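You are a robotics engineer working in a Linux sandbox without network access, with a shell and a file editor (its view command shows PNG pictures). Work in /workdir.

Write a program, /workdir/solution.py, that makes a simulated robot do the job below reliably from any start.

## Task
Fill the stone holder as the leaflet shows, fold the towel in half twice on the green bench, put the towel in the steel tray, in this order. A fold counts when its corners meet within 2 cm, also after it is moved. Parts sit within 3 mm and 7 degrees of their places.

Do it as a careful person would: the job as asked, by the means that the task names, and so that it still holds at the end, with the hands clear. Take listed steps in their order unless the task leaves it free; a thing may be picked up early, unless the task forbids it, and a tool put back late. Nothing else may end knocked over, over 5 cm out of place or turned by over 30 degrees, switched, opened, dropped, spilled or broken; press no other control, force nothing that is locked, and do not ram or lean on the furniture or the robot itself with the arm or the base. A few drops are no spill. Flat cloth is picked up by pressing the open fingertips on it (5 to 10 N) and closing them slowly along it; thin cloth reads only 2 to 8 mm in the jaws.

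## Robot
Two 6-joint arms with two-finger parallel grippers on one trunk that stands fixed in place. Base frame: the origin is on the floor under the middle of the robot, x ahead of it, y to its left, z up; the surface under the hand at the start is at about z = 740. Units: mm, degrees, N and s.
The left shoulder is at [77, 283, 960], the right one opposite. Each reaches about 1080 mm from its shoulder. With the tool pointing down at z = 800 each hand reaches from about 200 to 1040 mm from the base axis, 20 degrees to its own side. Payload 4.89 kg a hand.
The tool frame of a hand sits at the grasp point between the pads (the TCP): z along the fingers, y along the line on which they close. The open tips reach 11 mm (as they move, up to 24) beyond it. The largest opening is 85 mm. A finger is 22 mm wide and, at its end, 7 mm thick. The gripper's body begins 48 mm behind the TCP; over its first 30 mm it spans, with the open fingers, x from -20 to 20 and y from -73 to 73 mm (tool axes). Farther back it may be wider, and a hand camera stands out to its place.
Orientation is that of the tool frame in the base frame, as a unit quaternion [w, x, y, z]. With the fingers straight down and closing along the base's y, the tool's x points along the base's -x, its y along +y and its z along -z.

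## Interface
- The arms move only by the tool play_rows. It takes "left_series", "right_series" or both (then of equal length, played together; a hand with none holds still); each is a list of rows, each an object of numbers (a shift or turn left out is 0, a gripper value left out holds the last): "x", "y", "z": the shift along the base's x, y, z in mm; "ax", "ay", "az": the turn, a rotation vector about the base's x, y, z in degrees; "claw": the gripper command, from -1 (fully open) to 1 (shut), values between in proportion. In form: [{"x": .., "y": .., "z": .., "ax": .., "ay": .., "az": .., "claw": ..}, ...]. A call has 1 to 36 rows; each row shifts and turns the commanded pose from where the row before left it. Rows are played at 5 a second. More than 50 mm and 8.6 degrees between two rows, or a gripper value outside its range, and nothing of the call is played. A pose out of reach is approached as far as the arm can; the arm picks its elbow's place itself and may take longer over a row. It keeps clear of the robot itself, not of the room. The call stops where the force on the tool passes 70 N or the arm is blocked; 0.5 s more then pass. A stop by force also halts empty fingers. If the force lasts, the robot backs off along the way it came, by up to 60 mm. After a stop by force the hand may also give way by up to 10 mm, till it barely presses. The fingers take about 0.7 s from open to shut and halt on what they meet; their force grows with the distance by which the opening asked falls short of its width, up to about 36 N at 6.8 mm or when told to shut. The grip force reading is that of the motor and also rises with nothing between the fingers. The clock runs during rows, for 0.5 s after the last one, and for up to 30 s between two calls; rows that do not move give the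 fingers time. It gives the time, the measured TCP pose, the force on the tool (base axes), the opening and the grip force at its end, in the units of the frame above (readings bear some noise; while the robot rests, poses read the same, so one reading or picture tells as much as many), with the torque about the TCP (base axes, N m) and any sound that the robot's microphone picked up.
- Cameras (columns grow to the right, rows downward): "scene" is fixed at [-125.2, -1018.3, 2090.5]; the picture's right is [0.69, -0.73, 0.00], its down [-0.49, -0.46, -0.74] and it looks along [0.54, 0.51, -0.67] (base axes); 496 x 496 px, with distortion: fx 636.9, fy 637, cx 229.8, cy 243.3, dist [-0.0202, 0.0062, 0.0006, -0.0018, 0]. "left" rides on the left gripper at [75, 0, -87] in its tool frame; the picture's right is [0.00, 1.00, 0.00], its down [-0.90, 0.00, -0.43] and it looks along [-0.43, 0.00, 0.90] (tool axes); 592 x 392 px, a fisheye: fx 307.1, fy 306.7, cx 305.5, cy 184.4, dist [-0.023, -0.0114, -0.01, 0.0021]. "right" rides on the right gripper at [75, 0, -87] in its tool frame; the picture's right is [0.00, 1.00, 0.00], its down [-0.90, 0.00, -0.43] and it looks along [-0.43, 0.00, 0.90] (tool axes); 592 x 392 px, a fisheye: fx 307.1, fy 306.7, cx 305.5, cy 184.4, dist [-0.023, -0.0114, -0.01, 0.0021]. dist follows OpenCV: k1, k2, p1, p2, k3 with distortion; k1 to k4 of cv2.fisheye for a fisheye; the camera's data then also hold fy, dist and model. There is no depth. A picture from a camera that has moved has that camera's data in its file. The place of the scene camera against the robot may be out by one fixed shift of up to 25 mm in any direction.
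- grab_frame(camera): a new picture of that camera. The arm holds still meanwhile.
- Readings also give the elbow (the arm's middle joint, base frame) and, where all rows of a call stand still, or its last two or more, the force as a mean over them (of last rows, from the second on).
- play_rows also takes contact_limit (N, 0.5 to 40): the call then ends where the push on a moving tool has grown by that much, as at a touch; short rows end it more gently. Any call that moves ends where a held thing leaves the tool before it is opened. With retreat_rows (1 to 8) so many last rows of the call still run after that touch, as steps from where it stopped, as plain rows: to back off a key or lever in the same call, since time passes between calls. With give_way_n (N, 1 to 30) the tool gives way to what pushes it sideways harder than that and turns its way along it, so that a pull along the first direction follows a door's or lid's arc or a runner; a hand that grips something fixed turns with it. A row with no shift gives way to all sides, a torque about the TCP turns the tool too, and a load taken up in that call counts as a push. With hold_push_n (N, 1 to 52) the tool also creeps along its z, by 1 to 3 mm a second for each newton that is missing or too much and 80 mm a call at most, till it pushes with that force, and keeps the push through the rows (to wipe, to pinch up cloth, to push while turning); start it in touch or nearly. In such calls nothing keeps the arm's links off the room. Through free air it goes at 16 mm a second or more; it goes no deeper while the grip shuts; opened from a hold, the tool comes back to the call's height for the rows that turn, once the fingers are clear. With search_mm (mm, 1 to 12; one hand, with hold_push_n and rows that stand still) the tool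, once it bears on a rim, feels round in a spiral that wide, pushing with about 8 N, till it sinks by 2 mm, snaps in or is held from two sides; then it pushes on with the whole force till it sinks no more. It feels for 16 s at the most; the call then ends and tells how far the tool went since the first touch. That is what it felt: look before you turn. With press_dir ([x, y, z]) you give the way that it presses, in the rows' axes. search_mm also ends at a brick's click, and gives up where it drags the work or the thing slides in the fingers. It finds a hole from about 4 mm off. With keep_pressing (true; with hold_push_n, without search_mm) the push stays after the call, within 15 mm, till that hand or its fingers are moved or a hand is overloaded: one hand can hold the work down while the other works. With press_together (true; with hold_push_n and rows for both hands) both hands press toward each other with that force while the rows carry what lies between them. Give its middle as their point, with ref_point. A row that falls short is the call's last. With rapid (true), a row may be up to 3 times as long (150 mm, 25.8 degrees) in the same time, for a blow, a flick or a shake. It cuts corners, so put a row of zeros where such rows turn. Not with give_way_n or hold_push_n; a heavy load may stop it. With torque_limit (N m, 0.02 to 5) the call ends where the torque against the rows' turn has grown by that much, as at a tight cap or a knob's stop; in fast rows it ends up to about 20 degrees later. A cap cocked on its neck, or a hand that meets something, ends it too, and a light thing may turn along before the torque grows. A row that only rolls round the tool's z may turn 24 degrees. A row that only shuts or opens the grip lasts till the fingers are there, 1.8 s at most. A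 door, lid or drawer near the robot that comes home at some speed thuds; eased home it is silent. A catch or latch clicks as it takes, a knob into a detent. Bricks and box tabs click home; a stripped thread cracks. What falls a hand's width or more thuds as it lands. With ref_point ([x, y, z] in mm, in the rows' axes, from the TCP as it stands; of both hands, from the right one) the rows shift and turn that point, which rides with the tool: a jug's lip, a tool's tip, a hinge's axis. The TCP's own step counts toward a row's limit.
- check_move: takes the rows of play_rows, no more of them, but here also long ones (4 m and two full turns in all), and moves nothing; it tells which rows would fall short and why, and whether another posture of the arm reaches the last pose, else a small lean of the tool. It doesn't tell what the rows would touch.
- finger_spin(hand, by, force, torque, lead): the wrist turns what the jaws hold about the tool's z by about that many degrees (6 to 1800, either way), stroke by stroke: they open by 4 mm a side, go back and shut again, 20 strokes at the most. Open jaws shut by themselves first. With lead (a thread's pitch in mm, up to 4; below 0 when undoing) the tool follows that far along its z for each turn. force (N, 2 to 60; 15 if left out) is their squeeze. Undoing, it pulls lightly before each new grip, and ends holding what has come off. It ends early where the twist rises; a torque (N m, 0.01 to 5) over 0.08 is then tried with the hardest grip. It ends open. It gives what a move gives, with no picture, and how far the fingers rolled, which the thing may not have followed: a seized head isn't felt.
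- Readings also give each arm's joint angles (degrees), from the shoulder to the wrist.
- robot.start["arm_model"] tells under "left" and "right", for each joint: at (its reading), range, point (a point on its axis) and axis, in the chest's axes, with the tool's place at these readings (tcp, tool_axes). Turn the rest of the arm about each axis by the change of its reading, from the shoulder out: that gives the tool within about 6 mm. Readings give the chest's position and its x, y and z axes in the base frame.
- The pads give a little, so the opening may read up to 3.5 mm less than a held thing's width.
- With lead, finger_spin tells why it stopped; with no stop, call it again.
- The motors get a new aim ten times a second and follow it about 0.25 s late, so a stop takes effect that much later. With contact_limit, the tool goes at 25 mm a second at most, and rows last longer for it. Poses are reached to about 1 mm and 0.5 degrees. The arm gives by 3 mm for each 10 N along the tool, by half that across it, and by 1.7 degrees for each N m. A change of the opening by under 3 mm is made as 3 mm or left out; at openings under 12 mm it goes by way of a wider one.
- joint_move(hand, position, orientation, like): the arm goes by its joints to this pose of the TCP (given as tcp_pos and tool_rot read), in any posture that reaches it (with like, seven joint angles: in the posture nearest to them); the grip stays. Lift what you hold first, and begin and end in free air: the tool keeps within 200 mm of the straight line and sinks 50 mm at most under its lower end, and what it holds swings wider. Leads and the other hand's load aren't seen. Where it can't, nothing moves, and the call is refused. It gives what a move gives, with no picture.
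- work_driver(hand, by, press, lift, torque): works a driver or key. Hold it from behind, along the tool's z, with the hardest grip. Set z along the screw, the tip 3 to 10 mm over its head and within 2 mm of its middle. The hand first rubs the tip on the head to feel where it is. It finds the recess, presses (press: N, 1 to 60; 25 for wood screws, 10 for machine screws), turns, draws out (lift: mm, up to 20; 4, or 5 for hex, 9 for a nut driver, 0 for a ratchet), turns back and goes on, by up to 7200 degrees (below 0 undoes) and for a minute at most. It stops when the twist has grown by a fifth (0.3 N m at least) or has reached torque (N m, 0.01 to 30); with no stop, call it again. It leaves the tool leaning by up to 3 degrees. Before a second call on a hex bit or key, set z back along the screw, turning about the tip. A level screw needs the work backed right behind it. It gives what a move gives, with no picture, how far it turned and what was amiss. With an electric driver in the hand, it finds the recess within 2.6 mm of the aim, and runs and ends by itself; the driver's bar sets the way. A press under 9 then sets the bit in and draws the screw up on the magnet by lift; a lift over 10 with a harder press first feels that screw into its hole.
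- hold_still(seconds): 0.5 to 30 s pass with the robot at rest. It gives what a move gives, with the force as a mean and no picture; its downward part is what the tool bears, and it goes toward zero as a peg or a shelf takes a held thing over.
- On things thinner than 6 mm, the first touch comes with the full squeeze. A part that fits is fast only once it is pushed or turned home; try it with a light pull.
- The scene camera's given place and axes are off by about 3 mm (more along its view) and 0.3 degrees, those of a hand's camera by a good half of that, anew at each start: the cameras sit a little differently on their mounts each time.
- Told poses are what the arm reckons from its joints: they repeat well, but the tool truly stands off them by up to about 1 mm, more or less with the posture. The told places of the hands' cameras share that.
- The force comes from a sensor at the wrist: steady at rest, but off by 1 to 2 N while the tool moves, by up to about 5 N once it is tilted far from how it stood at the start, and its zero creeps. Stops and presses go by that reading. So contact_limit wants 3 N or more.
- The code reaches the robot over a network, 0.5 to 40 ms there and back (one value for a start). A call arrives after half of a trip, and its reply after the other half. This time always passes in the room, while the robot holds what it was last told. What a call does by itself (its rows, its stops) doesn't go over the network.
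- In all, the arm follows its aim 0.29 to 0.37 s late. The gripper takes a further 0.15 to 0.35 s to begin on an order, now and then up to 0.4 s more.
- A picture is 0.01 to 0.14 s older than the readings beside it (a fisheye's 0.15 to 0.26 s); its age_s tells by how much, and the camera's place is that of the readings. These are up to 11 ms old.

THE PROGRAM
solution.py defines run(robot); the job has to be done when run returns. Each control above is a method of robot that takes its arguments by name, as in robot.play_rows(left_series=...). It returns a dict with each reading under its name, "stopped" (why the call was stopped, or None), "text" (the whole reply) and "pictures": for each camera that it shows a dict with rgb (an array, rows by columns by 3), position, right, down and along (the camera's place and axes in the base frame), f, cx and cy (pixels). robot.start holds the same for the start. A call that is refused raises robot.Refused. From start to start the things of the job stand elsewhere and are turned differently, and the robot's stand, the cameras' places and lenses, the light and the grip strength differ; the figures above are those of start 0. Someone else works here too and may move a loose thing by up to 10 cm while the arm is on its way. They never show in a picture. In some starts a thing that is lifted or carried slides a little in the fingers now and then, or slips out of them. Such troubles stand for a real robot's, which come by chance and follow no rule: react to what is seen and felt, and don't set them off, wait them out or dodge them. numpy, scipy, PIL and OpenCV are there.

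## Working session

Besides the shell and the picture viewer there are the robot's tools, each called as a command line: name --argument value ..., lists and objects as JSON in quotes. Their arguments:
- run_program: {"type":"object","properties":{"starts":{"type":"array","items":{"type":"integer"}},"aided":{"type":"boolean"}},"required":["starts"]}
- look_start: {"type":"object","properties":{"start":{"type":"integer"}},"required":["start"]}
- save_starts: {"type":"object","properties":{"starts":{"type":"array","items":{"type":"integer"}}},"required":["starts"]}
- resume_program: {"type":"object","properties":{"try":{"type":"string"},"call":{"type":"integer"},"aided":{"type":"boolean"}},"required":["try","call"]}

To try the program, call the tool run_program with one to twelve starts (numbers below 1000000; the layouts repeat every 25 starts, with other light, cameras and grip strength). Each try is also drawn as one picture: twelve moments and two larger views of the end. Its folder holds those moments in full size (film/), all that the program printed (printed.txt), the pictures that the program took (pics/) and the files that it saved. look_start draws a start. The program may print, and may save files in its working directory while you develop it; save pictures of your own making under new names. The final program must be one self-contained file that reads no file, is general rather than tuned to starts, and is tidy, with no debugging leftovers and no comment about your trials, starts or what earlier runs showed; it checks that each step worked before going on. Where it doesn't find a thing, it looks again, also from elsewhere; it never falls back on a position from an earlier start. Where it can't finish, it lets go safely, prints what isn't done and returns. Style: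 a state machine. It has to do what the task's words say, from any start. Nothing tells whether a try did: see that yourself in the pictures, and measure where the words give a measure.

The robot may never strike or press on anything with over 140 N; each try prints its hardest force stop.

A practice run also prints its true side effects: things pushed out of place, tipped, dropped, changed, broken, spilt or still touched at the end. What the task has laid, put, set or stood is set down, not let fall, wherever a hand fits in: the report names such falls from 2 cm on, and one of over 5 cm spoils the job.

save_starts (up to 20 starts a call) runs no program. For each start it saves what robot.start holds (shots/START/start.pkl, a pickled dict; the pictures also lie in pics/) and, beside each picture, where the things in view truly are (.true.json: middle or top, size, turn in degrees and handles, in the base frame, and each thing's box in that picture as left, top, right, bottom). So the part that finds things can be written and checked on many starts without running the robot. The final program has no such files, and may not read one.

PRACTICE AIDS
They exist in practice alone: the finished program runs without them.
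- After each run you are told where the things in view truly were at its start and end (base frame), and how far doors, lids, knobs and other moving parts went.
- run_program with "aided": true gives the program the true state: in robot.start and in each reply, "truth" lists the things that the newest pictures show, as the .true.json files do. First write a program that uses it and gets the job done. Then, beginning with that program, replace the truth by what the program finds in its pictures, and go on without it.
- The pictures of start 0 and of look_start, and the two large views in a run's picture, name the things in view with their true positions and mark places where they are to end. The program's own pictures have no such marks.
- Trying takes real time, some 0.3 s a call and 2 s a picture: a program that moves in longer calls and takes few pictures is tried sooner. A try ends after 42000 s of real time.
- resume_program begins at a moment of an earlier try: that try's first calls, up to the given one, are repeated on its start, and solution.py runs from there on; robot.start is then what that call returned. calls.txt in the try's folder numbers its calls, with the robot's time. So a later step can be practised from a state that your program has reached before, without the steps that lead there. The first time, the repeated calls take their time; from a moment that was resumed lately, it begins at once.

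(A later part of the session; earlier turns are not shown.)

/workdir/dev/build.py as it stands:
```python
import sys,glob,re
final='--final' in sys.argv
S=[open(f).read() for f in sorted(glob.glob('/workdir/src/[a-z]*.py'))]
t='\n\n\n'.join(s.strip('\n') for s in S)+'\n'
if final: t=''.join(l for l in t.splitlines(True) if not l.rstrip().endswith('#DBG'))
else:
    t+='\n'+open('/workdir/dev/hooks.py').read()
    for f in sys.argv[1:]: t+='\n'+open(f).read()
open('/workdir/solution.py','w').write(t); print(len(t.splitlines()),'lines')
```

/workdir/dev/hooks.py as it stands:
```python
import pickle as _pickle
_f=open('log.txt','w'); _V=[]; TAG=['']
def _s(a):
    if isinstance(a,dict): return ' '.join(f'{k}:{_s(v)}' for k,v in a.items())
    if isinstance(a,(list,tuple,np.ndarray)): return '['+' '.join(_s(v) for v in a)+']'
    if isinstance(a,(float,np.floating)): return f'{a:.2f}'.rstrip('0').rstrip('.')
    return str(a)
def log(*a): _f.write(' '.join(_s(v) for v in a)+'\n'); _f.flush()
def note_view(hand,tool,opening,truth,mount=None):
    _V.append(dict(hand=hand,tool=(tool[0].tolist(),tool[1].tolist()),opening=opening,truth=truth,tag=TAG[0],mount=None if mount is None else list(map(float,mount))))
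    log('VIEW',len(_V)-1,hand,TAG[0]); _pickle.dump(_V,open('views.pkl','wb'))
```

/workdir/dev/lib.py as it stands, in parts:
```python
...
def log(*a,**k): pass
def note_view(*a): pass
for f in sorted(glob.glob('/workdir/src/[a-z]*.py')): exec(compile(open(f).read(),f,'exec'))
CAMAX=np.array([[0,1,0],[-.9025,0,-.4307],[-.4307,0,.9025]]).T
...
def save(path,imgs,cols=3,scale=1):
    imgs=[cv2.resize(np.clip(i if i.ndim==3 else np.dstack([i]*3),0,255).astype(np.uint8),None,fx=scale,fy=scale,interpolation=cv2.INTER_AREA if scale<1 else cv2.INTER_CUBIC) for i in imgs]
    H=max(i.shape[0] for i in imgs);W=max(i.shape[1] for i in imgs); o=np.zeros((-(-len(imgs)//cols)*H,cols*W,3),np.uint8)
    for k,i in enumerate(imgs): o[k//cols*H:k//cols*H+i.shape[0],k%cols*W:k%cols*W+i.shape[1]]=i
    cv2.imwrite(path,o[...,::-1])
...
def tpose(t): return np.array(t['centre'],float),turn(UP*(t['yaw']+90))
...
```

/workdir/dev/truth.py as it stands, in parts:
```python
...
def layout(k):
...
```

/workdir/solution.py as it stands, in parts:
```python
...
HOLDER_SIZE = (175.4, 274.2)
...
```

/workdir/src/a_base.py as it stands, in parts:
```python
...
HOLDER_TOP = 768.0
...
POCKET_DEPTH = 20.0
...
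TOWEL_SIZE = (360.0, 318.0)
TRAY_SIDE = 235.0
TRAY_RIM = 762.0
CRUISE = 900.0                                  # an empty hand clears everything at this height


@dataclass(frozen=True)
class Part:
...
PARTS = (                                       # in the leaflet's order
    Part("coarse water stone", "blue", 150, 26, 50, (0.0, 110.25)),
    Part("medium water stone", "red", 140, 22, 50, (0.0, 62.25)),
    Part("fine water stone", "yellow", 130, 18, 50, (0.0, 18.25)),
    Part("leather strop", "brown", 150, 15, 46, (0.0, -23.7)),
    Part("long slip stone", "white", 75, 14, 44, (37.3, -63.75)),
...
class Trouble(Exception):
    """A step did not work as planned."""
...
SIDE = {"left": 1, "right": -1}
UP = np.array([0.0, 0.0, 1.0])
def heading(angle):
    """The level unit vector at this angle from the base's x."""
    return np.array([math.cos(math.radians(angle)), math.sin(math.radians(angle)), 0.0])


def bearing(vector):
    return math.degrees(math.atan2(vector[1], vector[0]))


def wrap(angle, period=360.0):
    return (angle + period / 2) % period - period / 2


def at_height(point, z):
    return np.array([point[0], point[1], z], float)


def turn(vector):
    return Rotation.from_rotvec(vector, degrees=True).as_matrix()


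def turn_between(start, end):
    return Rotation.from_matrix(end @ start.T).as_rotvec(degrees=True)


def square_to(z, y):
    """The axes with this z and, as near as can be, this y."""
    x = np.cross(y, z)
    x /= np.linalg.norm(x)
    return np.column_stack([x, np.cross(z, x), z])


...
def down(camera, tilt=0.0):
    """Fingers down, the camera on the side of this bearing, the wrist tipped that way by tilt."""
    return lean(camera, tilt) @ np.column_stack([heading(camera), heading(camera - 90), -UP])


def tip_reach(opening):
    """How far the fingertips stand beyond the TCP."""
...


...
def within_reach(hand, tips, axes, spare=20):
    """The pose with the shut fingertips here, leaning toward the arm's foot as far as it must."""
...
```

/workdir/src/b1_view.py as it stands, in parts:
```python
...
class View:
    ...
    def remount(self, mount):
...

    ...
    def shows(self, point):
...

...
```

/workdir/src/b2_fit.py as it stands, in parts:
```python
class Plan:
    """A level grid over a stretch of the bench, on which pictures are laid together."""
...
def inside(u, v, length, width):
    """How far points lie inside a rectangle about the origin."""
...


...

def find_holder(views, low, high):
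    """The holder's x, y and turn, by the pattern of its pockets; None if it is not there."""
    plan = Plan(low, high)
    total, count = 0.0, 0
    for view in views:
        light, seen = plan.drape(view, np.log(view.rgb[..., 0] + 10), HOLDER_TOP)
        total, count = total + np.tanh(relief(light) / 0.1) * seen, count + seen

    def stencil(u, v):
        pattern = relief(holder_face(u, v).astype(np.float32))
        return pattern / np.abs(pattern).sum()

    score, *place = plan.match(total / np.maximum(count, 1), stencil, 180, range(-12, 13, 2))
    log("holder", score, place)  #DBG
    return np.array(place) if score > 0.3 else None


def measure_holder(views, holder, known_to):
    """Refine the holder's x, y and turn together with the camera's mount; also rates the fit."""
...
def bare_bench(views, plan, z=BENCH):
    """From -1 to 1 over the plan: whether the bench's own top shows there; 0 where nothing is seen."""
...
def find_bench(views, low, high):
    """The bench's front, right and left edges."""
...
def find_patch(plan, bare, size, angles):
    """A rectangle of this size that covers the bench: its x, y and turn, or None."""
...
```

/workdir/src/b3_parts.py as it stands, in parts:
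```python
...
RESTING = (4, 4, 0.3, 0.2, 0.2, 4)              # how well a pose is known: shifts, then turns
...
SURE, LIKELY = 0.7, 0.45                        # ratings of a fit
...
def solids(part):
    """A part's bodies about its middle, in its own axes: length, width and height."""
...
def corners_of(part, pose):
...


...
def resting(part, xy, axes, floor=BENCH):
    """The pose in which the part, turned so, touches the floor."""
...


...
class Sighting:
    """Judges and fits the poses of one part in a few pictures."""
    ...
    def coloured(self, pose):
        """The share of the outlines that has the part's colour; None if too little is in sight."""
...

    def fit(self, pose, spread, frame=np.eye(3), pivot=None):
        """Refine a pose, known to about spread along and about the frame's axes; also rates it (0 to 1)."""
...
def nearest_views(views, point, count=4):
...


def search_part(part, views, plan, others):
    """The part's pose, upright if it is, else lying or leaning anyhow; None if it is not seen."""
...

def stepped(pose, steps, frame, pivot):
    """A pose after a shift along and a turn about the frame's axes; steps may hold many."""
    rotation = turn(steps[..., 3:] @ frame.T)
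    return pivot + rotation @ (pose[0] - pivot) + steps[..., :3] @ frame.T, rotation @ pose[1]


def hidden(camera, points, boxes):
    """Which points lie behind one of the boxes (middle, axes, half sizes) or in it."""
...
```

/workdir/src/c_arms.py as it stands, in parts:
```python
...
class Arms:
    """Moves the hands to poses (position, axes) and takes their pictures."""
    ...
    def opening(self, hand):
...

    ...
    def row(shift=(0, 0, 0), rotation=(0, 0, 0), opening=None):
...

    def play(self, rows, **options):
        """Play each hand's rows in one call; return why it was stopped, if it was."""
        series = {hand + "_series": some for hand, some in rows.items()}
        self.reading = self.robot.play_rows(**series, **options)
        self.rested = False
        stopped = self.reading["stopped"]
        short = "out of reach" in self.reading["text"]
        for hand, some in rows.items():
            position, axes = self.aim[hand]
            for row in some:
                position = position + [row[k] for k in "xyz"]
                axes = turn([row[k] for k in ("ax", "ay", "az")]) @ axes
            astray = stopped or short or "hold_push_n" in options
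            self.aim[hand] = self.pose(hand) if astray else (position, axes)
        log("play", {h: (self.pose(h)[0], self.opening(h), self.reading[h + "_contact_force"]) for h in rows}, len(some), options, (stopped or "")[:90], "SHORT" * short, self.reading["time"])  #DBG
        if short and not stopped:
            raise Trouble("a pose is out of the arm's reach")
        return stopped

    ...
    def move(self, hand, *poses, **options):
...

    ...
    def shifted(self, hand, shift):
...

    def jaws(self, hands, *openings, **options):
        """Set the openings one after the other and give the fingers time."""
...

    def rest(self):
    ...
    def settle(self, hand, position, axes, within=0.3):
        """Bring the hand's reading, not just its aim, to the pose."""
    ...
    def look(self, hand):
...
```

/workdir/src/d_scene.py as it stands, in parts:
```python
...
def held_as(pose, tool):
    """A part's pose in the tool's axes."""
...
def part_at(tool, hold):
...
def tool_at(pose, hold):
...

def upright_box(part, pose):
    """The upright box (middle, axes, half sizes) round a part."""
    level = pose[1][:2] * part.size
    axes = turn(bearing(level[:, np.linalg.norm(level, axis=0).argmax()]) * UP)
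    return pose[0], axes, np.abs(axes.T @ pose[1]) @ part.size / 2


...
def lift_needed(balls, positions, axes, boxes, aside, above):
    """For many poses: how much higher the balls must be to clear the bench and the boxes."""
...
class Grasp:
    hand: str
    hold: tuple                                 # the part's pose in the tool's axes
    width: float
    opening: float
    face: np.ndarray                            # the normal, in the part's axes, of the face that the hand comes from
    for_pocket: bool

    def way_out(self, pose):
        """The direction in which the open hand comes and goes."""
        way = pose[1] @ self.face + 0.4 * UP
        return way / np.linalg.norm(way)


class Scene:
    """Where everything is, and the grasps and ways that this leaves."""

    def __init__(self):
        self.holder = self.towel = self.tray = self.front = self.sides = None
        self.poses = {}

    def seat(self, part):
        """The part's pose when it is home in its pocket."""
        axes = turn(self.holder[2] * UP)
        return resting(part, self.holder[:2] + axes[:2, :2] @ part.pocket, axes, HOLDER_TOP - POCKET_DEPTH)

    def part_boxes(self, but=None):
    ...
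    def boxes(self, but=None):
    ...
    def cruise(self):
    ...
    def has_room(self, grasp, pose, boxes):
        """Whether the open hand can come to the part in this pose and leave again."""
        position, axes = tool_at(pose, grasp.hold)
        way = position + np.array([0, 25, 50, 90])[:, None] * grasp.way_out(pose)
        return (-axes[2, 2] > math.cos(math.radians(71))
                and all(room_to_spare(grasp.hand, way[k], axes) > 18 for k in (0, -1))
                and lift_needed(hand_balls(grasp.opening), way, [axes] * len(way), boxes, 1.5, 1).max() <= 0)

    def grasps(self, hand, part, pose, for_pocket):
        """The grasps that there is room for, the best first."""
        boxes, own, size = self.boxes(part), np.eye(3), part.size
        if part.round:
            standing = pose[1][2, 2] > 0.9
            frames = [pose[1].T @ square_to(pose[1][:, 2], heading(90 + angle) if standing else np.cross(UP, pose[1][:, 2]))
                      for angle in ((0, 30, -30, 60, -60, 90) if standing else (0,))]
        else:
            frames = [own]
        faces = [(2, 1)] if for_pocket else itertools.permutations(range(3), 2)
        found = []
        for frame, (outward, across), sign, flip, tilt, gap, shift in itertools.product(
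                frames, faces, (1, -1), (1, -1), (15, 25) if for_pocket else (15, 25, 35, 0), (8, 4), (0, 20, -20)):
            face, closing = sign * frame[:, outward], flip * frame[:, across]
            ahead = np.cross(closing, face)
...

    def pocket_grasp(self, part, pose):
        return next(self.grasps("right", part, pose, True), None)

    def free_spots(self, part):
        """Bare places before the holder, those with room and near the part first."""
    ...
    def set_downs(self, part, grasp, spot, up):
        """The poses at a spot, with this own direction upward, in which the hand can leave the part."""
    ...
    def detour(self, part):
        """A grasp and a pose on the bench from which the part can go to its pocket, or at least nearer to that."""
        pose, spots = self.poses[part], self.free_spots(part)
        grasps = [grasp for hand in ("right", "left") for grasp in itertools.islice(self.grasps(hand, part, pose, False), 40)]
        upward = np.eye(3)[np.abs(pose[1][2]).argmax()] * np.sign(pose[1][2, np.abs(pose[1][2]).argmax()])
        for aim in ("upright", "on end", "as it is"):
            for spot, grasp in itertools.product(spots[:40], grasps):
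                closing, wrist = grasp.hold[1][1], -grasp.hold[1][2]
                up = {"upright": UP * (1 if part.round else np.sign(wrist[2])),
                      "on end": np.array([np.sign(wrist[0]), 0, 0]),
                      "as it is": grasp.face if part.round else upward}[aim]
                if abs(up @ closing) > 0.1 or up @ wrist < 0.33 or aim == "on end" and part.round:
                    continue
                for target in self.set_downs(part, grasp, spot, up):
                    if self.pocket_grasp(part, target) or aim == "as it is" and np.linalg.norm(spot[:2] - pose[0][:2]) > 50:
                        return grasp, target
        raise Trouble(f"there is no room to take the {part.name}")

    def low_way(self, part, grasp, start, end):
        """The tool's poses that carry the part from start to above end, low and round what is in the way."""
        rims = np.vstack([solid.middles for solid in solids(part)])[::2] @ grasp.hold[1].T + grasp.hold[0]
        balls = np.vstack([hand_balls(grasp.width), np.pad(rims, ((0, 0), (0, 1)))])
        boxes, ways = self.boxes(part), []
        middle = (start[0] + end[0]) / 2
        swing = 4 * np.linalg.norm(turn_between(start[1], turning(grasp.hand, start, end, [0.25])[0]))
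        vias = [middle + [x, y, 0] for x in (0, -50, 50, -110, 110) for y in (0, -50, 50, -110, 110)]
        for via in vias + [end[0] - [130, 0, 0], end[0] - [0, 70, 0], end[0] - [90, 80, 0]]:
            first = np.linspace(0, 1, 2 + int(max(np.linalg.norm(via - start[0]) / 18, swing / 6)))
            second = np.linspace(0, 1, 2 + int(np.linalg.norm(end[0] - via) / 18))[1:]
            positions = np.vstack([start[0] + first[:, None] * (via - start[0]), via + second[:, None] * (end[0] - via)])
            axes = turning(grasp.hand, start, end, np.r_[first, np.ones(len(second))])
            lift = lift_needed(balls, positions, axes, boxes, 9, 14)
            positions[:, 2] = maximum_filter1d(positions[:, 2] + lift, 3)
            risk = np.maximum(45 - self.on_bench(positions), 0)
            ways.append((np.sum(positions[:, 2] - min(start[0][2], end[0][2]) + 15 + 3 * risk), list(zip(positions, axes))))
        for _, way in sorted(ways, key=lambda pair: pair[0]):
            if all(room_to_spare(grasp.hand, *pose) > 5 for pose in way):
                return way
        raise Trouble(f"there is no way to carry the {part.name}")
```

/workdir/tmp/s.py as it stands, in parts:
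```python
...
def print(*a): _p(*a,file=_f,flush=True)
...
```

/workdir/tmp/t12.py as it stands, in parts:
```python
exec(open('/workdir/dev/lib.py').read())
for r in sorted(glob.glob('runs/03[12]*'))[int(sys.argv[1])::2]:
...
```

```bash
cd /workdir; cat > src/e1_job.py <<'EOF'
# ---------------------------------------------------------------- the job

OTHER = {"left": "right", "right": "left"}
PARKED = {hand: (np.array([560.0, 480.0 * side, 1030.0]), down(180)) for hand, side in SIDE.items()}
OVERVIEW = {"right": ((640, -180), (640, -440), (830, -440), (830, -180)),
            "left": ((800, 80), (640, 80), (640, 300), (830, 300), (830, 520), (640, 520))}
HOLDER_VIEWS = {                                # the fingertips' place from the holder, camera side, tilt
    "right": (((-14, 0, 907), 180, 15), ((-43, 30, 878), 100, 25), ((-43, 0, 846), 180, 5),
              ((-43, -30, 878), 260, 25), ((-66, 0, 840), 180, 35)),
    "left": (((-110, 190, 905), 180, 15), ((-60, 180, 878), 120, 25), ((-130, 110, 878), 150, 25)),
}
ELSEWHERE = np.array([[0, 0, 0], [-35, 40, 25], [25, -45, -30], [-50, -30, -20]], float)
PATIENCE = 8                                    # how often a state may be entered for one thing


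class Job:
    """The state machine. A state is a method that returns the next state; Trouble leads to recover.

    find_holder -> find_things -> next_part
    next_part -> (seek_part ->) plan_grasp -> approach -> grip -> carry -> insert -> check_seat -> next_part
                                ^------------ set_down <----------'
    """

    def __init__(self, robot):
        self.arms, self.scene = Arms(robot), Scene()
        self.setbacks = (Trouble, robot.Refused)
        self.visits = Counter()
        self.seated = []
        self.part = self.grasp = self.target = None
        self.holding = False
        self.resume = self.find_holder

    def run(self):
        state = self.resume
        while state:
            self.visits[state, self.part] += 1
            if self.visits[state, self.part] > PATIENCE and state != self.next_part:
                state = self.give_up
            TAG[0] = f"{state.__name__} {self.part and self.part.colour}"; log("STATE", TAG[0])  #DBG
            try:
                state = state()
            except self.setbacks as setback:
                print(f"{state.__name__}: {setback}")
                log("SETBACK", setback)  #DBG
                state = None if state == self.give_up else self.recover

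    def tries(self, state):
        """How often the state was entered before, for the thing at hand."""
        return self.visits[state, self.part] - 1

    def recover(self):
        """Get the hands free and clear, then take the work up again where it can be judged anew."""
        if self.holding and self.has_hold():
            return self.put_aside
        self.let_go()
        return self.resume

    def give_up(self):
        missing = [part.name for part in PARTS if part not in self.seated]
        print("Not done:", ", ".join([f"the {name} into the holder" for name in missing]))
        if self.holding and self.has_hold():
            self.arms.move(self.grasp.hand, self.arms.shifted(self.grasp.hand, -200 * UP), contact_limit=5)
        self.let_go()
        self.park(*SIDE)

    # ------------------------------------------------------------ looking round

    def fly(self, hand, pose, opening=None):
        """Bring a hand to a pose, over everything, with the other hand out of the way."""
        self.park(OTHER[hand])
        self.arms.fly(hand, pose, self.scene.cruise(), opening)

    def park(self, *hands):
        for hand in hands:
            if np.linalg.norm(self.arms.aim[hand][0] - PARKED[hand][0]) > 5:
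                self.arms.fly(hand, PARKED[hand], self.scene.cruise())

    def look_from(self, hand, tips, camera=180, tilt=0):
        self.fly(hand, within_reach(hand, np.array(tips, float), down(camera, tilt)), opening=85)
        return self.arms.look(hand)

    def overview(self, hand, attempt):
        return [self.look_from(hand, at_height(xy, 1005) + ELSEWHERE[attempt % 4], tilt=6 * (xy[0] > 700))
                for xy in OVERVIEW[hand]]

    def find_holder(self):
        """Find the holder, and learn on its sharp rims how each hand's camera sits."""
        attempt = self.tries(self.find_holder)
        self.views = self.overview("right", attempt)
        holder = match_holder(self.views, (700, -650), (1150, 100))
        if holder is None:
            raise Trouble("the stone holder is not in sight")
        for hand, known_to in (("right", (5, 5, 2)), ("left", (0.5, 0.5, 0.1))):
            origin = at_height(holder, 0) + ELSEWHERE[attempt % 4] * [0.4, 0.4, 0]
            close = [self.look_from(hand, origin + tips, *aim) for tips, *aim in HOLDER_VIEWS[hand]]
            measured, self.arms.mount[hand], rating = measure_holder(close, holder, known_to)
            if rating < LIKELY:
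                raise Trouble(f"the {hand} camera does not show the holder's rims well enough")
            holder = measured if hand == "right" else holder
        for view in self.views:
            view.remount(self.arms.mount["right"])
        self.scene.holder = holder
        self.resume = self.find_things
        return self.find_things

    def find_things(self):
        """Find the bench's edges, the towel, the tray and the parts."""
        attempt, scene = self.tries(self.find_things), self.scene
        views = (self.overview("right", attempt) if attempt else self.views) + self.overview("left", attempt)
        scene.front, *scene.sides = find_bench(views, scene.holder[:2] - (420, 370), scene.holder[:2] + (100, 1050))
        plan = Plan((scene.front, scene.holder[1]), (scene.front + 560, scene.sides[1]))
        scene.towel = find_patch(plan, bare_bench(views, plan), TOWEL_SIZE, range(-16, 17, 2))
        scene.tray = find_patch(plan, bare_bench(views, plan, TRAY_RIM - 6), (TRAY_SIDE,) * 2, range(0, 90, 3))
        log("things", scene.front, scene.sides, scene.towel, scene.tray)  #DBG
        if scene.towel is None or scene.tray is None:
            raise Trouble("the towel or the tray is not in sight")
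        for part in PARTS:
            self.note_part(part, views, scene.work_area())
        self.resume = self.next_part
        return self.next_part

    def note_part(self, part, views, plan):
        """Search the pictures for a part and enter it in the scene; tell whether it is there."""
        self.scene.poses.pop(part, None)
        pose = search_part(part, views, plan, self.scene.part_boxes())
        log("noted", part.colour, pose and (pose[0], pose[1][2], bearing(pose[1][:, 0])))  #DBG
        if pose is not None:
            self.scene.poses[part] = pose
        return pose is not None
EOF
cat > src/e2_parts.py <<'EOF'
    # ------------------------------------------------------------ filling the holder

    def next_part(self):
        self.part = next((part for part in PARTS if part not in self.seated), None)
        if self.part is None:
            return self.check_holder
        return self.plan_grasp if self.part in self.scene.poses else self.seek_part

    def seek_part(self):
        """The part is not where it was thought to be: look near there, then everywhere."""
        if not self.find_again(self.part, self.tries(self.seek_part)):
            raise Trouble(f"the {self.part.name} is not in sight")
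        self.resume = self.next_part
        return self.next_part

    def find_again(self, part, attempt):
        if part in self.scene.poses:
            place = at_height(self.scene.poses[part][0], 965) + ELSEWHERE[attempt % 4]
            hand = "left" if place[1] > self.scene.holder[1] + 340 else "right"
            views = [self.look_from(hand, place + (x, y, 0)) for x, y in ((-70, -90), (-70, 90), (30, 0))]
            if self.found_seated(part, views) or self.note_part(part, views, self.scene.work_area(place, 200)):
                return True
        views = self.overview("right", attempt) + self.overview("left", attempt)
        return self.found_seated(part, views) or self.note_part(part, views, self.scene.work_area())

    def found_seated(self, part, views):
        """Whether the pictures show the part home in its pocket; if so, it is booked as done."""
        seat = self.scene.seat(part)
        if seat_fit(part, seat, nearest_views(views, seat[0] + 25 * UP), self.scene.part_boxes(part)) > 4:
            return False
        self.scene.poses[part] = seat
        self.seated += [part] * (part not in self.seated)
        return True

    def plan_grasp(self):
        """Take the part straight to its pocket if that can be done, else to a better place on the bench."""
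        self.resume = self.seek_part
        self.grasp, self.target = self.scene.pocket_grasp(self.part, self.scene.poses[self.part]), None
        if self.grasp is None:
            self.grasp, self.target = self.scene.detour(self.part)
        log("plan", self.grasp.hand, self.grasp.opening, self.grasp.face, self.target and (self.target[0], self.target[1][2]))  #DBG
        return self.approach

    def approach(self):
        """Stop short of the part, and see that it and its neighbours still stand where they stood."""
        part, grasp, scene = self.part, self.grasp, self.scene
        position, axes = tool_at(scene.poses[part], grasp.hold)
        self.fly(grasp.hand, (position + STAND_OFF * grasp.way_out(scene.poses[part]), axes), grasp.opening)
        self.views = [self.arms.look(grasp.hand)]
        self.confirm_part()
        for other in set(scene.poses) - {part, *self.seated}:
            if self.visits["moved", part, other] == 0 and has_gone(other, scene, self.views[0]):
                self.visits["moved", part, other] += 1
                self.find_again(other, 0)
                return self.plan_grasp
        return self.grip

    def confirm_part(self):
        """Refine the part's pose in the latest pictures."""
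        before = self.scene.poses[self.part]
        spread = RESTING if np.abs(before[1][2]).max() > 0.998 else (3, 3, 3, 3, 3, 3)
        pose, rating = Sighting(self.part, self.views, self.scene.part_boxes(self.part)).fit(before, spread)
        log("confirm", rating, pose[0] - before[0], turn_between(before[1], pose[1]), true_error(self, pose))  #DBG
        if rating < LIKELY or np.linalg.norm(pose[0] - before[0]) > 12:
            raise Trouble(f"the {self.part.name} is not where it was")
        self.scene.poses[self.part] = pose

    def grip(self):
        """Go astride the part, look once more and close the jaws."""
        arms, part, grasp, hand = self.arms, self.part, self.grasp, self.grasp.hand
        position, axes = tool_at(self.scene.poses[part], grasp.hold)
        arms.move(hand, (position + 50 * grasp.way_out(self.scene.poses[part]), axes))
        if arms.move(hand, (position, axes), contact_limit=6):
            raise Trouble(f"the fingers met something beside the {part.name}")
        self.views.append(arms.look(hand))
        self.confirm_part()
        arms.jaws([hand], 0)
        arms.rest()
        self.grasp = grasp.closed_on(self.scene.poses[part], arms.pose(hand))
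        log("grip", arms.opening(hand), self.grasp.hold[0] - grasp.hold[0])  #DBG
        other_way = abs(arms.opening(hand) - part.length) < abs(arms.opening(hand) - part.width)
        if grasp.width in (part.length, part.width) and other_way != (grasp.width == part.length) and not part.round:
            self.scene.poses[part] = self.scene.poses[part][0], self.scene.poses[part][1] @ turn(90 * UP)
            self.let_go()
            return self.plan_grasp
        if not self.has_hold():
            raise Trouble(f"the jaws did not close on the {part.name}'s sides")
        self.holding = True
        return self.carry

    def has_hold(self):
        return -3.5 < self.arms.opening(self.grasp.hand) - self.grasp.width < 2

    def carry(self):
        """Take the part low over the bench to above its pocket or its new place."""
        arms, part, hand = self.arms, self.part, self.grasp.hand
        goal = self.target or self.scene.seat(part, self.grasp, POCKET_DEPTH)
        way = self.scene.low_way(part, self.grasp, arms.aim[hand], tool_at(goal, self.grasp.hold))
        stopped = arms.move(hand, *way, step=20)
        self.scene.poses[part] = part_at(arms.pose(hand), self.grasp.hold)
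        if stopped or not self.has_hold():
            raise Trouble(f"the {part.name} slipped or met something")
        self.measure_hold()
        return self.set_down if self.target else self.insert

    def measure_hold(self):
        """See whether the part has slid down between the fingers."""
        view = self.arms.look(self.grasp.hand)
        thought = part_at(view.tool, self.grasp.hold)
        pose, rating = Sighting(self.part, [view]).fit(thought, (0.3, 0.3, 8, 0.2, 0.2, 0.2))
        slide = thought[0][2] - pose[0][2]
        log("hold", rating, slide, true_error(self, thought))  #DBG
        if rating > LIKELY and slide > 2.5:
            self.grasp = replace(self.grasp, hold=held_as((thought[0] - slide * UP, thought[1]), view.tool))

    def lower(self, pose, by, limit=5):
        """From where the part is in this pose, feel down for up to so far; return how far it went."""
        hand = self.grasp.hand
        position, axes = tool_at(pose, self.grasp.hold)
        self.arms.move(hand, (position - by * UP, axes), step=2, contact_limit=limit)
        return position[2] - self.arms.pose(hand)[0][2]

    def set_down(self):
        arms, hand = self.arms, self.grasp.hand
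        if self.lower(self.target, 12) > 11 or not self.has_hold():
            raise Trouble(f"the {self.part.name} did not come to stand")
        self.scene.poses[self.part] = self.target
        self.let_go()
        return self.plan_grasp

    def put_aside(self):
        """Leave the held part on a free place of the bench, to take it anew."""
        self.measure_hold()
        self.scene.poses[self.part] = part_at(self.arms.pose(self.grasp.hand), self.grasp.hold)
        self.target = self.scene.place_aside(self.part, self.grasp)
        return self.carry

    def let_go(self):
        """Open the jaws no wider than they came, and leave the way they came."""
        self.holding = False
        if self.grasp:
            hand = self.grasp.hand
            way = self.grasp.way_out(part_at(self.arms.aim[hand], self.grasp.hold))
            self.arms.jaws([hand], self.grasp.opening)
            self.arms.move(hand, self.arms.shifted(hand, STAND_OFF * way), step=25)
            self.grasp = None

    def insert(self):
        """Lower the part into its pocket until it stands on the pocket's floor."""
        arms, part, hand = self.arms, self.part, self.grasp.hand
        aside = POCKET_TRIES[self.tries(self.insert) % len(POCKET_TRIES)]
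        on_rim = self.scene.seat(part, self.grasp, POCKET_DEPTH)
        on_rim = on_rim[0] + aside * heading(self.scene.holder[2] + 90), on_rim[1]
        if part.length > 60:
            on_rim = self.lead_in(on_rim)
        else:
            arms.settle(hand, *tool_at((on_rim[0] + 7 * UP, on_rim[1]), self.grasp.hold))
        depth = self.lower(on_rim, POCKET_DEPTH + 5, limit=7)
        if depth < POCKET_DEPTH - 7 and part.length <= 60:
            arms.play({hand: [arms.row()] * 4}, hold_push_n=10, search_mm=3, press_dir=[0, 0, -1])
            depth = tool_at(on_rim, self.grasp.hold)[0][2] - arms.pose(hand)[0][2]
        log("insert", depth, arms.reading[hand + "_moment"])  #DBG
        if depth < POCKET_DEPTH - 7 or not self.has_hold():
            raise Trouble(f"the {part.name} did not go into its pocket")
        self.grasp = replace(self.grasp, opening=part.width + 9)
        self.scene.poses[part] = self.scene.seat(part)
        self.let_go()
        return self.check_seat

    def lead_in(self, on_rim):
        """Dip a long part's near end into the pocket, draw it to the pocket's end and level it there.

        Returns the pose on the rim over the place where it now hangs.
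        """
        arms, part, hand, hold = self.arms, self.part, self.grasp.hand, self.grasp.hold
        along, across = heading(self.scene.holder[2]), heading(self.scene.holder[2] + 90)
        heel = on_rim[0] - along * part.length / 2 - UP * part.height / 2
        slope = math.degrees(math.asin(16 / part.length))

        def tool(inset, height, pitch=slope):
            tipped = turn(-pitch * across)
            return tool_at((heel + inset * along + height * UP + tipped @ (on_rim[0] - heel), tipped @ on_rim[1]), hold)

        arms.move(hand, tool(4, 14))
        arms.settle(hand, *tool(4, 6))
        if arms.move(hand, tool(4, -5), step=1.5, contact_limit=3):
            raise Trouble(f"the {part.name} met the pocket's rim")
        touched = arms.move(hand, tool(-5, -5), step=0.4, contact_limit=3)
        inset = 4 + (arms.pose(hand)[0] - tool(4, -5)[0]) @ along
        log("lead", touched, inset, arms.reading[hand + "_contact_force"], true_error(self, part_at(arms.pose(hand), hold)))  #DBG
        if not touched:
            raise Trouble(f"the {part.name} did not find the pocket's end")
        inset += 0.8
        arms.move(hand, *[tool(inset, -5, pitch) for pitch in np.linspace(slope, 0, 6)], contact_limit=8)
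        return on_rim[0] + inset * along, on_rim[1]

    def check_seat(self):
        return self.next_part if self.found_seated(self.part, [self.arms.look("right")]) else self.seek_part

    def check_holder(self):
        """See all the parts in their pockets before going on."""
        attempt = self.tries(self.check_holder)
        place = at_height(self.scene.holder, 930) + ELSEWHERE[attempt % 4]
        views = [self.look_from("right", place + (-40, y, 0), tilt=8) for y in (-110, 0, 110)]
        self.seated = []
        if all([self.found_seated(part, views) for part in PARTS]):
            return None
        self.resume = self.next_part
        self.part = next(part for part in PARTS if part not in self.seated)
        return self.seek_part
EOF
python3 - <<'EOF'
s=open('src/b2_fit.py').read().replace('def find_holder(','def match_holder('); open('src/b2_fit.py','w').write(s)
s=open('src/a_base.py').read().replace('''CRUISE = 900.0                                  # an empty hand clears everything at this height
''','''CRUISE = 900.0                                  # an empty hand clears everything at this height
STAND_OFF = 100.0                               # from here a hand sees what it is about to take
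POCKET_TRIES = (0.0, 1.0, -1.0, 0.0, 1.8, -1.8)  # sideways shifts for one try after the other
'''); open('src/a_base.py','w').write(s)
s=open('src/b3_parts.py').read()
s=s.replace('''def stepped(''','''def seat_fit(part, seat, views, others):
    """How far what stands out of the pocket is from where it belongs; infinite if it is not the part."""
    if not views:
        return np.inf
    stub = replace(part, height=part.height - POCKET_DEPTH)
    due = resting(stub, *seat, HOLDER_TOP)
    spread = (0.3, 0.3, 0.3, 0.2, 0.1, 0.1) if len(views) == 1 else (0.7, 0.7, 3, 0.5, 2, 0.3)
    pose, rating = Sighting(stub, views, others).fit(due, spread)
    off = np.linalg.norm(corners_of(stub, pose) - corners_of(stub, due), axis=1).mean()
    log("seat", part.colour, rating, off, pose[0] - due[0])  #DBG
    return off if rating > 0.5 else np.inf


def stepped(''')
open('src/b3_parts.py','w').write(s)
s=open('src/d_scene.py').read()
s=s.replace('''        return way / np.linalg.norm(way)

''','''        return way / np.linalg.norm(way)

    def closed_on(self, pose, tool):
        """The grasp as it has come out: the jaws centre the part and lay it along their pads."""
        position, axes = held_as(pose, tool)
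        squared = turn(np.degrees(np.cross(axes @ self.hold[1][1], [0, 1, 0]))) @ axes
        return replace(self, hold=(position * [1, 0, 1], squared))

''')
s=s.replace('''    def seat(self, part):
        """The part's pose when it is home in its pocket."""
        axes = turn(self.holder[2] * UP)
        return resting(part, self.holder[:2] + axes[:2, :2] @ part.pocket, axes, HOLDER_TOP - POCKET_DEPTH)
''','''    def seat(self, part, grasp=None, lift=0.0):
        """The part's pose in its pocket or so far above that; with a grasp, the way round that suits the hand."""
        axes = turn(self.holder[2] * UP)
        xy = self.holder[:2] + axes[:2, :2] @ part.pocket
        if grasp:
            axes = axes @ square_to(grasp.face, grasp.hold[1][1]).T
        return resting(part, xy, axes, HOLDER_TOP - POCKET_DEPTH + lift)

    def work_area(self, around=(0, 0), reach=np.inf):
        """The plan of the bench before the leaflet, or of its part round a point."""
        return Plan(np.maximum((self.front - 10, self.sides[0] - 10), np.subtract(around[:2], reach)),
                    np.minimum((self.holder[0] + 100, self.sides[1] + 10), np.add(around[:2], reach)))
''')
s=s.replace('''    def low_way(''','''    def place_aside(self, part, grasp):
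        """The nearest pose on the bench in which the held part can be left as it is turned now."""
        for spot in self.free_spots(part):
            for target in self.set_downs(part, grasp, spot, upward(self.poses[part][1])):
                return target
        raise Trouble(f"there is no room to leave the {part.name}")

    def low_way(''')
s=s.replace('''        upward = np.eye(3)[np.abs(pose[1][2]).argmax()] * np.sign(pose[1][2, np.abs(pose[1][2]).argmax()])
''','').replace('else upward}[aim]','else upward(pose[1])}[aim]')
s=s.replace('''def upright_box(''','''def upward(axes):
    """Which of a part's own directions points most nearly up."""
    most = np.abs(axes[2]).argmax()
    return np.eye(3)[most] * np.sign(axes[2, most])


def upright_box(''')
s+='''

def has_gone(part, scene, view):
    """Whether the picture should show the part plainly, and does not."""
    pose = scene.poses[part]
    near = np.linalg.norm(pose[0] - view.place) < 330 and view.shows(pose[0])
    if not near or hidden(view.place, corners_of(part, pose), scene.part_boxes(part)).mean() > 0.3:
        return False
    share = Sighting(part, [view]).coloured(pose)
    log("neighbour", part.colour, share)  #DBG
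    return share is not None and share < 0.35
'''
open('src/d_scene.py','w').write(s)
s=open('dev/build.py').read()
s=s.replace("t='\\n\\n\\n'.join(s.strip('\\n') for s in S)+'\\n'","t=''.join(('\\n\\n' if s[0]==' ' else '\\n\\n\\n')+s.strip('\\n') for s in S).lstrip('\\n')+'\\n'")
open('dev/build.py','w').write(s)
s=open('dev/lib.py').read()
s=s.replace("for f in sorted(glob.glob('/workdir/src/[a-z]*.py')): exec(compile(open(f).read(),f,'exec'))","TAG=['']; true_error=lambda *a:0\nopen('/workdir/tmp/all.py','w').write('\\n'.join(open(f).read() for f in sorted(glob.glob('/workdir/src/[a-z]*.py')))); exec(compile(open('/workdir/tmp/all.py').read(),'/workdir/tmp/all.py','exec'))")
open('dev/lib.py','w').write(s)
EOF
cat > src/z_run.py <<'EOF'
def run(robot):
    Job(robot).run()
EOF
cat >> dev/hooks.py <<'EOF'
def true_error(job,pose):
    for t in getattr(job.arms,'truth',None) or []:
        if t['name']==job.part.name: return ['TRUE-est',np.array(t['centre'])-pose[0],'tilt',t['tilt']]
EOF
cat > tmp/t13.py <<'EOF'
exec(open('/workdir/dev/lib.py').read())
def scene(k):
    L=layout(k); sc=Scene(); b=L['green bench']['top']; sc.holder=np.array([b[0]-40,b[1]-342,0]); sc.front=b[0]-357; sc.sides=[b[1]-600,b[1]+600]
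    c=np.array(L['towel']['corners']); sc.towel=np.r_[c.mean(0)[:2],0]; t=L['steel tray']; sc.tray=np.r_[t['centre'][:2],t['yaw']]
    for p in PARTS:
        if p.name in L: sc.poses[p]=tpose(L[p.name])
        else: print('missing',k,p.colour)
    return sc
def doit(sc,p):
    out=''
    for n in range(5):
        g,tg=sc.pocket_grasp(p,sc.poses[p]),None
        if g is None: g,tg=sc.detour(p)
        goal=tg or sc.seat(p,g,20); start=tool_at(sc.poses[p],g.hold); way=sc.low_way(p,g,start,tool_at(goal,g.hold))
        hi=max(corners_of(p,part_at(w,g.hold))[:,2].min() for w in way)-740
        out+=f"{g.hand[0]}{'' if g.opening-g.width>10 else 'n'}{len(way)}^{hi:.0f} "
        if tg is None: sc.poses[p]=sc.seat(p); return out
        sc.poses[p]=tg
    return out+'STUCK'
if __name__=='__main__':
  for k in range(int(sys.argv[1]),25,2):
    sc=scene(k); t0=time.time(); o=[]
    for p in PARTS:
        if p not in sc.poses: continue
        try: o.append(doit(sc,p))
        except Trouble as e: o.append(str(e)); sc.poses[p]=sc.seat(p)
    print(k,'|'.join(o),round(time.time()-t0),flush=True)
EOF
export OMP_NUM_THREADS=1; (timeout 550 python3 tmp/t13.py 0 > tmp/o0 2>&1 & sleep 1; timeout 550 python3 tmp/t13.py 1 > tmp/o1 2>&1; wait); cat tmp/o0 tmp/o1
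```

```text
0 r13^42 |r13^42 |r15^42 |r15^42 |r20^42 |r15^42 |l31^18 r18^42 |l37^18 r27^77 |r26^18 r20^82  1
2 r14^42 |r15^42 |r21^42 |r13^42 |r16^42 |r13^42 |l35^49 r18^42 |l43^21 r19^77 |r49^82  1
4 r13^42 |r13^42 |r18^42 |r13^42 |r21^42 |r9^42 |r38^18 r20^42 |l43^18 r20^77 |r33^18 r20^82  1
6 r19^42 |r15^42 |r12^42 |r13^42 |r15^42 |r15^42 |l38^86 r20^42 |r26^18 r21^77 |l29^18 r21^82  1
8 r13^42 |r13^42 |r12^42 |r13^42 |r17^42 |r11^42 |l40^39 r19^42 |r31^18 r23^77 |l43^18 r21^82  1
Traceback (most recent call last):
  File "/workdir/tmp/t13.py", line 22, in <module>
    sc=scene(k); t0=time.time(); o=[]
  File "/workdir/tmp/t13.py", line 4, in scene
    c=np.array(L['towel']['corners']); sc.towel=np.r_[c.mean(0)[:2],0]; t=L['steel tray']; sc.tray=np.r_[t['centre'][:2],t['yaw']]
                                                                          ~^^^^^^^^^^^^^^
KeyError: 'steel tray'
1 r13^42 |r15^42 |r17^42 |r18^58 |r18^42 |r15^42 |l45^36 r17^42 |r43^77 |r34^18 r23^82  1
3 r12^42 |r12^42 |r13^42 |r22^42 |r26^42 |r18^42 |r46^42 |r29^18 r23^77 |l40^18 r21^82  1
5 r13^42 |r18^42 |r18^60 |r18^42 |r22^58 |r13^42 |l33^18 r20^42 |r24^18 r23^77 |l36^18 r21^82  1
7 r10^42 |r15^42 |r16^60 |r12^42 |r16^42 |r10^42 |r34^61 r20^42 |l36^36 r21^77 |r43^82  1
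Traceback (most recent call last):
  File "/workdir/tmp/t13.py", line 22, in <module>
    sc=scene(k); t0=time.time(); o=[]
  File "/workdir/tmp/t13.py", line 4, in scene
    c=np.array(L['towel']['corners']); sc.towel=np.r_[c.mean(0)[:2],0]; t=L['steel tray']; sc.tray=np.r_[t['centre'][:2],t['yaw']]
                                                                          ~^^^^^^^^^^^^^^
KeyError: 'steel tray'
```

```bash
cd /workdir; export OMP_NUM_THREADS=1; python3 - <<'EOF'
s=open('src/d_scene.py').read()
s=s.replace("""        return (-axes[2, 2] > math.cos(math.radians(71))
""","""        return (-axes[2, 2] > math.cos(math.radians(71)) and position[1] * SIDE[grasp.hand] > -330
""")
open('src/d_scene.py','w').write(s)
s=open('src/e1_job.py').read().replace("np.array([560.0, 480.0 * side, 1030.0])","np.array([540.0, 560.0 * side, 1030.0])"); open('src/e1_job.py','w').write(s)
s=open('tmp/t13.py').read().replace("t=L['steel tray']; sc.tray=np.r_[t['centre'][:2],t['yaw']]","t=L.get('cloth tray'); sc.tray=t and np.r_[t['top'][:2],t['yaw']]"); open('tmp/t13.py','w').write(s)
EOF
(timeout 550 python3 tmp/t13.py 0 > tmp/o0 2>&1 & sleep 1; timeout 550 python3 tmp/t13.py 1 > tmp/o1 2>&1; wait); cat tmp/o0 tmp/o1 | cut -d'|' -f1,7-; grep -c n tmp/o0 tmp/o1; cat tmp/o0 tmp/o1 | cut -d'|' -f1-6 | grep -E "n| [rl][0-9]+\^[0-9]+ [rl]"; python3 dev/build.py; timeout 100 python3 dev/mock.py 6 2>&1 | tail -12 | cut -c1-200
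```

```text
0 r13^42 |l31^18 r18^42 |l37^18 r27^77 |r26^18 r20^82  1
2 r14^42 |l35^49 r18^42 |l43^21 r19^77 |r49^82  1
4 r13^42 |l38^18 r19^42 |l43^18 r20^77 |r33^18 r20^82  1
6 r19^42 |l38^86 r20^42 |l26^18 r21^77 |l29^18 r21^82  1
8 r13^42 |l40^39 r19^42 |r31^18 r23^77 |l43^18 r21^82  1
10 r14^42 |l39^70 r20^42 |l45^18 r19^77 |l31^18 r20^82  1
12 r13^42 |r25^18 r22^42 |l29^18 r23^77 |l35^18 r23^82  1
14 r12^42 |l39^25 r20^42 |l36^47 r24^77 |l27^18 r23^82  1
16 r15^42 |r48^42 |l31^18 r21^77 |l36^18 r23^82  1
18 r13^42 |r46^42 |r31^18 r23^77 |l39^18 r23^82  1
20 r13^42 |r27^18 r20^42 |r46^77 |l39^18 r23^82  1
22 r11^42 |r47^42 |r52^77 |l43^18 r23^82  1
24 r13^42 |r48^42 |r42^77 |l33^18 r23^82  1
1 r13^42 |l45^36 r17^42 |r43^77 |l35^18 r23^82  1
3 r12^42 |r46^42 |r29^18 r23^77 |l40^18 r21^82  1
5 r13^42 |l33^18 r20^42 |r24^18 r23^77 |l36^18 r21^82  1
7 r10^42 |l33^24 r20^42 |l36^36 r21^77 |r43^82  1
9 r14^42 |l33^18 r18^42 |l37^18 r19^77 |r41^72  1
11 r15^42 |l40^18 r20^42 |r52^77 |l43^18 r21^82  1
13 r13^42 |r49^42 |r46^77 |l41^18 r23^82  1
15 r13^42 |r29^18 r23^42 |r46^77 |l37^18 r21^82  1
17 r11^42 |l36^18 r20^42 |l45^36 r19^77 |r45^82  1
19 r13^42 |l37^18 r17^42 |r43^77 |l39^18 r23^82  1
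21 r14^42 |r45^42 |r23^18 r25^77 |l29^18 r23^82  1
23 r11^42 |l23^18 r20^42 |l29^18 r22^77 |l35^18 r23^82  1
tmp/o0:1
tmp/o1:1
20 r13^42 |r19^42 |there is no room to take the fine water stone|r15^42 |r25^42 |r15^42 
9 r14^42 |r16^64 |there is no room to take the fine water stone|r14^42 |r19^42 |r14^42 
1427 lines
grip: the jaws did not close on the coarse water stone's sides
grip: the jaws did not close on the coarse water stone's sides
grip: the jaws did not close on the coarse water stone's sides
grip: the jaws did not close on the coarse water stone's sides
grip: the jaws did not close on the coarse water stone's sides
grip: the jaws did not close on the coarse water stone's sides
grip: the jaws did not close on the coarse water stone's sides
grip: the jaws did not close on the coarse water stone's sides
Not done: the coarse water stone into the holder, the medium water stone into the holder, the fine water stone into the holder, the leather strop into the holder, the long slip stone into the holder, 
mock ok t=139
```

```bash
cd /workdir; export OMP_NUM_THREADS=1; cat > tmp/t14.py <<'EOF'
exec(open('/workdir/tmp/t13.py').read().split("if __n"+"ame__")[0])
I=[]
for k in (9,20):
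    sc=scene(k); im=np.full((450,450,3),255,np.uint8)
    for p in PARTS[:2]: sc.poses[p]=sc.seat(p)
    c=sc.poses[PARTS[2]][0]
    for m,A,h in sc.boxes():
        P=m+(np.array([[-1,-1,0],[1,-1,0],[1,1,0],[-1,1,0]])*h)@A.T; cv2.polylines(im,[(225+1.5*(c[:2]-P[:,:2])[:,::-1]).astype(np.int32)],True,(0,0,0))
    I.append(im); print(k,c,bearing(sc.poses[PARTS[2]][1][:,0]),sc.holder)
save('tmp/a.png',I,2)
EOF
python3 tmp/t14.py
```

```text
9 [ 794. -236.  765.] 88.0 [ 895. -262.    0.]
20 [ 789. -334.  765.] -91.0 [ 895. -312.    0.]
```

View /workdir/tmp/a.png

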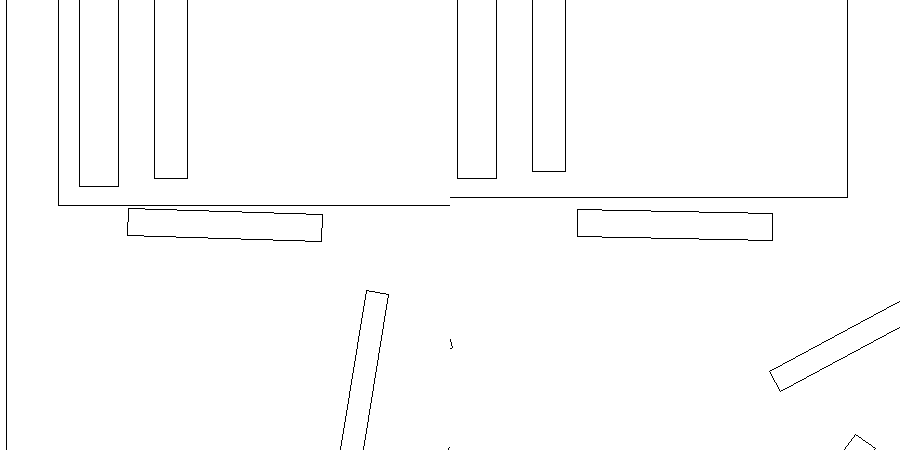

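```bash
cd /workdir; export OMP_NUM_THREADS=1; python3 - <<'EOF'
s=open('src/d_scene.py').read()
a=s.index("    def grasps(self"); b=s.index("    def pocket_grasp")
s=s[:a]+'''    def grasps(self, hand, part, pose, for_pocket):
        """The grasps that there is room for, the handiest first."""
        boxes = self.boxes(part)
        ranked = sorted(ways_to_grasp(hand, part, pose, for_pocket), key=lambda pair: pair[0])
        return (grasp for _, grasp in ranked if self.has_room(grasp, pose, boxes))

'''+s[b:]
s=s.replace('''    for_pocket: bool
''','')
s=s.replace('''class Scene:''','''def ways_to_grasp(hand, part, pose, for_pocket):
    """Grasps across the part, each with how awkward it is. Those for the pocket come from above, across its width."""
    size, frames = part.size, [np.eye(3)]
    if part.round:
        axis = pose[1][:, 2]
        closings = [heading(90 + a) for a in (0, 30, -30, 60, -60, 90)] if axis[2] > 0.9 else [np.cross(UP, axis)]
        frames = [pose[1].T @ square_to(axis, closing) for closing in closings]
    faces = [(2, 1)] if for_pocket else itertools.permutations(range(3), 2)
    for frame, (outward, across), sign, flip in itertools.product(frames, faces, (1, -1), (1, -1)):
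        face, closing = sign * frame[:, outward], flip * frame[:, across]
        if size[across] > 76 or abs(pose[1][2] @ closing) > 0.7 or pose[1][2] @ face < -0.3 or part.round and face[2] < 0:
            continue
        ahead = np.cross(closing, face)
        shifts = (0, 20, -20) if size[3 - outward - across] > 70 else (0,)
        for tilt, gap, shift in itertools.product((15, 25) if for_pocket else (15, 25, 35, 0), (8, 4), shifts):
            axes = np.column_stack([ahead, closing, face]) @ down(180, tilt)
            if outward == 2:
                deepest = 52 if part.round else min(part.height - 27, 30)
            else:
                deepest = min(size[outward] - 3 - 11 * math.sin(math.radians(tilt)) - 4 * (size[outward] > 23), 30)
            wrist = pose[1] @ axes
            awkward = (abs(wrap(bearing(wrist[:, 1]) - 90)) / 60 + 3 * (1 + wrist[2, 2]) + abs(shift) / 5
                       + (8 - gap) / 2 + abs(tilt - 15) / 15)
            for depth in [deepest] + [less for less in (16, 11) if less < deepest - 2 and not for_pocket]:
                tips = face * (size[outward] / 2 - depth) + ahead * (shift + depth * math.tan(math.radians(tilt)) / 3)
                hold = held_as((np.zeros(3), np.eye(3)), (tips - tip_reach(size[across]) * axes[:, 2], axes))
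                grasp = Grasp(hand, hold, size[across], min(size[across] + 2 * gap, 85), face)
                yield awkward + 8 * (1 - depth / deepest), grasp


class Scene:''')
open('src/d_scene.py','w').write(s)
EOF
cat > tmp/t15.py <<'EOF'
exec(open('/workdir/tmp/t13.py').read().split("if __n"+"ame__")[0])
rng=np.random.default_rng(int(sys.argv[1]))
if sys.argv[1]=='0':
  for k in (9,20):
    sc=scene(k); t0=time.time(); print(k,[doit(sc,p) for p in PARTS[:4]],time.time()-t0,flush=True)
for n in range(14):
    k=rng.integers(25); sc=scene(k); i=rng.integers(9); p=PARTS[i]
    for q in PARTS[:i]: sc.poses[q]=sc.seat(q)
    onh=rng.random()<.3
    for _ in range(300):
        rest=[turn([90,0,0]),turn([0,90,0])][int(rng.random()<.3 and p.length<60 and not p.round)]; A=turn(UP*rng.uniform(0,360))@rest
        s=rng.random(); xy=sc.poses[p][0][:2]*(1-s)+s*sc.seat(p)[0][:2]+rng.normal(0,25,2); pose=resting(p,xy,A,768 if onh else 740)
        rims=np.pad(solids(p)[0].middles,((0,0),(0,1)))
        if lift_needed(rims,*pose,sc.boxes(p),0,-4.5)[0]<=0 and (not onh or inside(*(xy-sc.holder[:2]),*HOLDER_SIZE)>10): break
    sc.poses[p]=pose; t0=time.time()
    try: o=doit(sc,p)
    except Trouble as e: o=str(e)
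    print(k,p.colour,'H'*onh,(xy-sc.holder[:2]).round(),round(bearing(A[:,0])),o,round(time.time()-t0),flush=True)
EOF
(timeout 550 python3 tmp/t15.py 0 > tmp/o0 2>&1 & sleep 1; timeout 550 python3 tmp/t15.py 1 > tmp/o1 2>&1; wait); cat tmp/o0 tmp/o1
```

```text
9 ['r14^42 ', 'r16^64 ', 'r13^42 r11^69 ', 'r14^42 '] 0.340930700302124
20 ['r13^42 ', 'r19^42 ', 'r13^42 r11^42 ', 'r15^42 '] 0.33147454261779785
21 green H [-50. -50.] 6 r27^59 r23^42  0
24 black  [-328.  569.] -66 r31^20 r19^42  0
19 black H [-28. -83.] -40 r31^70 r20^42  0
6 yellow  [18. 62.] 141 there is no room to take the fine water stone 0
1 blue  [-8. 79.] 86 there is no room to take the coarse water stone 0
14 red  [-184.  118.] 83 r19^21 r39^72  0
23 blue  [-99. 122.] -118 there is no room to take the coarse water stone 0
15 blue  [38. 79.] 159 there is no room to take the coarse water stone 0
15 orange  [-72. 291.] 179 r19^23 r22^82  0
7 black  [-136.  142.] 41 r19^17 r19^42  0
21 blue  [-159.   96.] -15 r20^49 r44^42  0
9 pink  [-25. -71.] -71 there is no room to take the polishing bar 0
16 brown  [-71. -77.] -96 there is no room to take the leather strop 0
7 blue  [-101.  137.] -26 r25^48 r36^42  0
11 white  [ -30. -154.] -18 there is no room to take the long slip stone 0
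6 brown  [-107.  -60.] -89 there is no room to take the leather strop 0
3 yellow  [-144.  -65.] 145 r34^46 r43^42  0
1 yellow  [-47.  -9.] -14 there is no room to take the fine water stone 0
18 red  [-78. 105.] 42 there is no room to take the medium water stone 0
19 orange H [ 3. 39.] 94 there is no room to take the honing oil flask 0
24 black H [-66.  -9.] 29 r32^75 r11^42  0
7 white H [ -49. -101.] -128 rn31^44 r13^42  0
11 red  [-129.   12.] -13 r22^49 r43^42  0
19 brown  [-49. -40.] -118 there is no room to take the leather strop 0
1 green H [-28. -70.] 76 rn9^66 r20^16 r8^42  0
11 red  [-148.   19.] -111 r32^60 r43^42  0
15 yellow  [-159.  -76.] -132 r23^20 r43^42  0
3 brown  [-182. -118.] -68 r38^18 r41^42  0
```

```bash
cd /workdir; python3 dev/build.py; timeout 100 python3 dev/mock.py 6 2>&1 | tail -2 | cut -c1-100
```

```text
1429 lines
Not done: the coarse water stone into the holder, the medium water stone into the holder, the fine w
mock ok t=139
```

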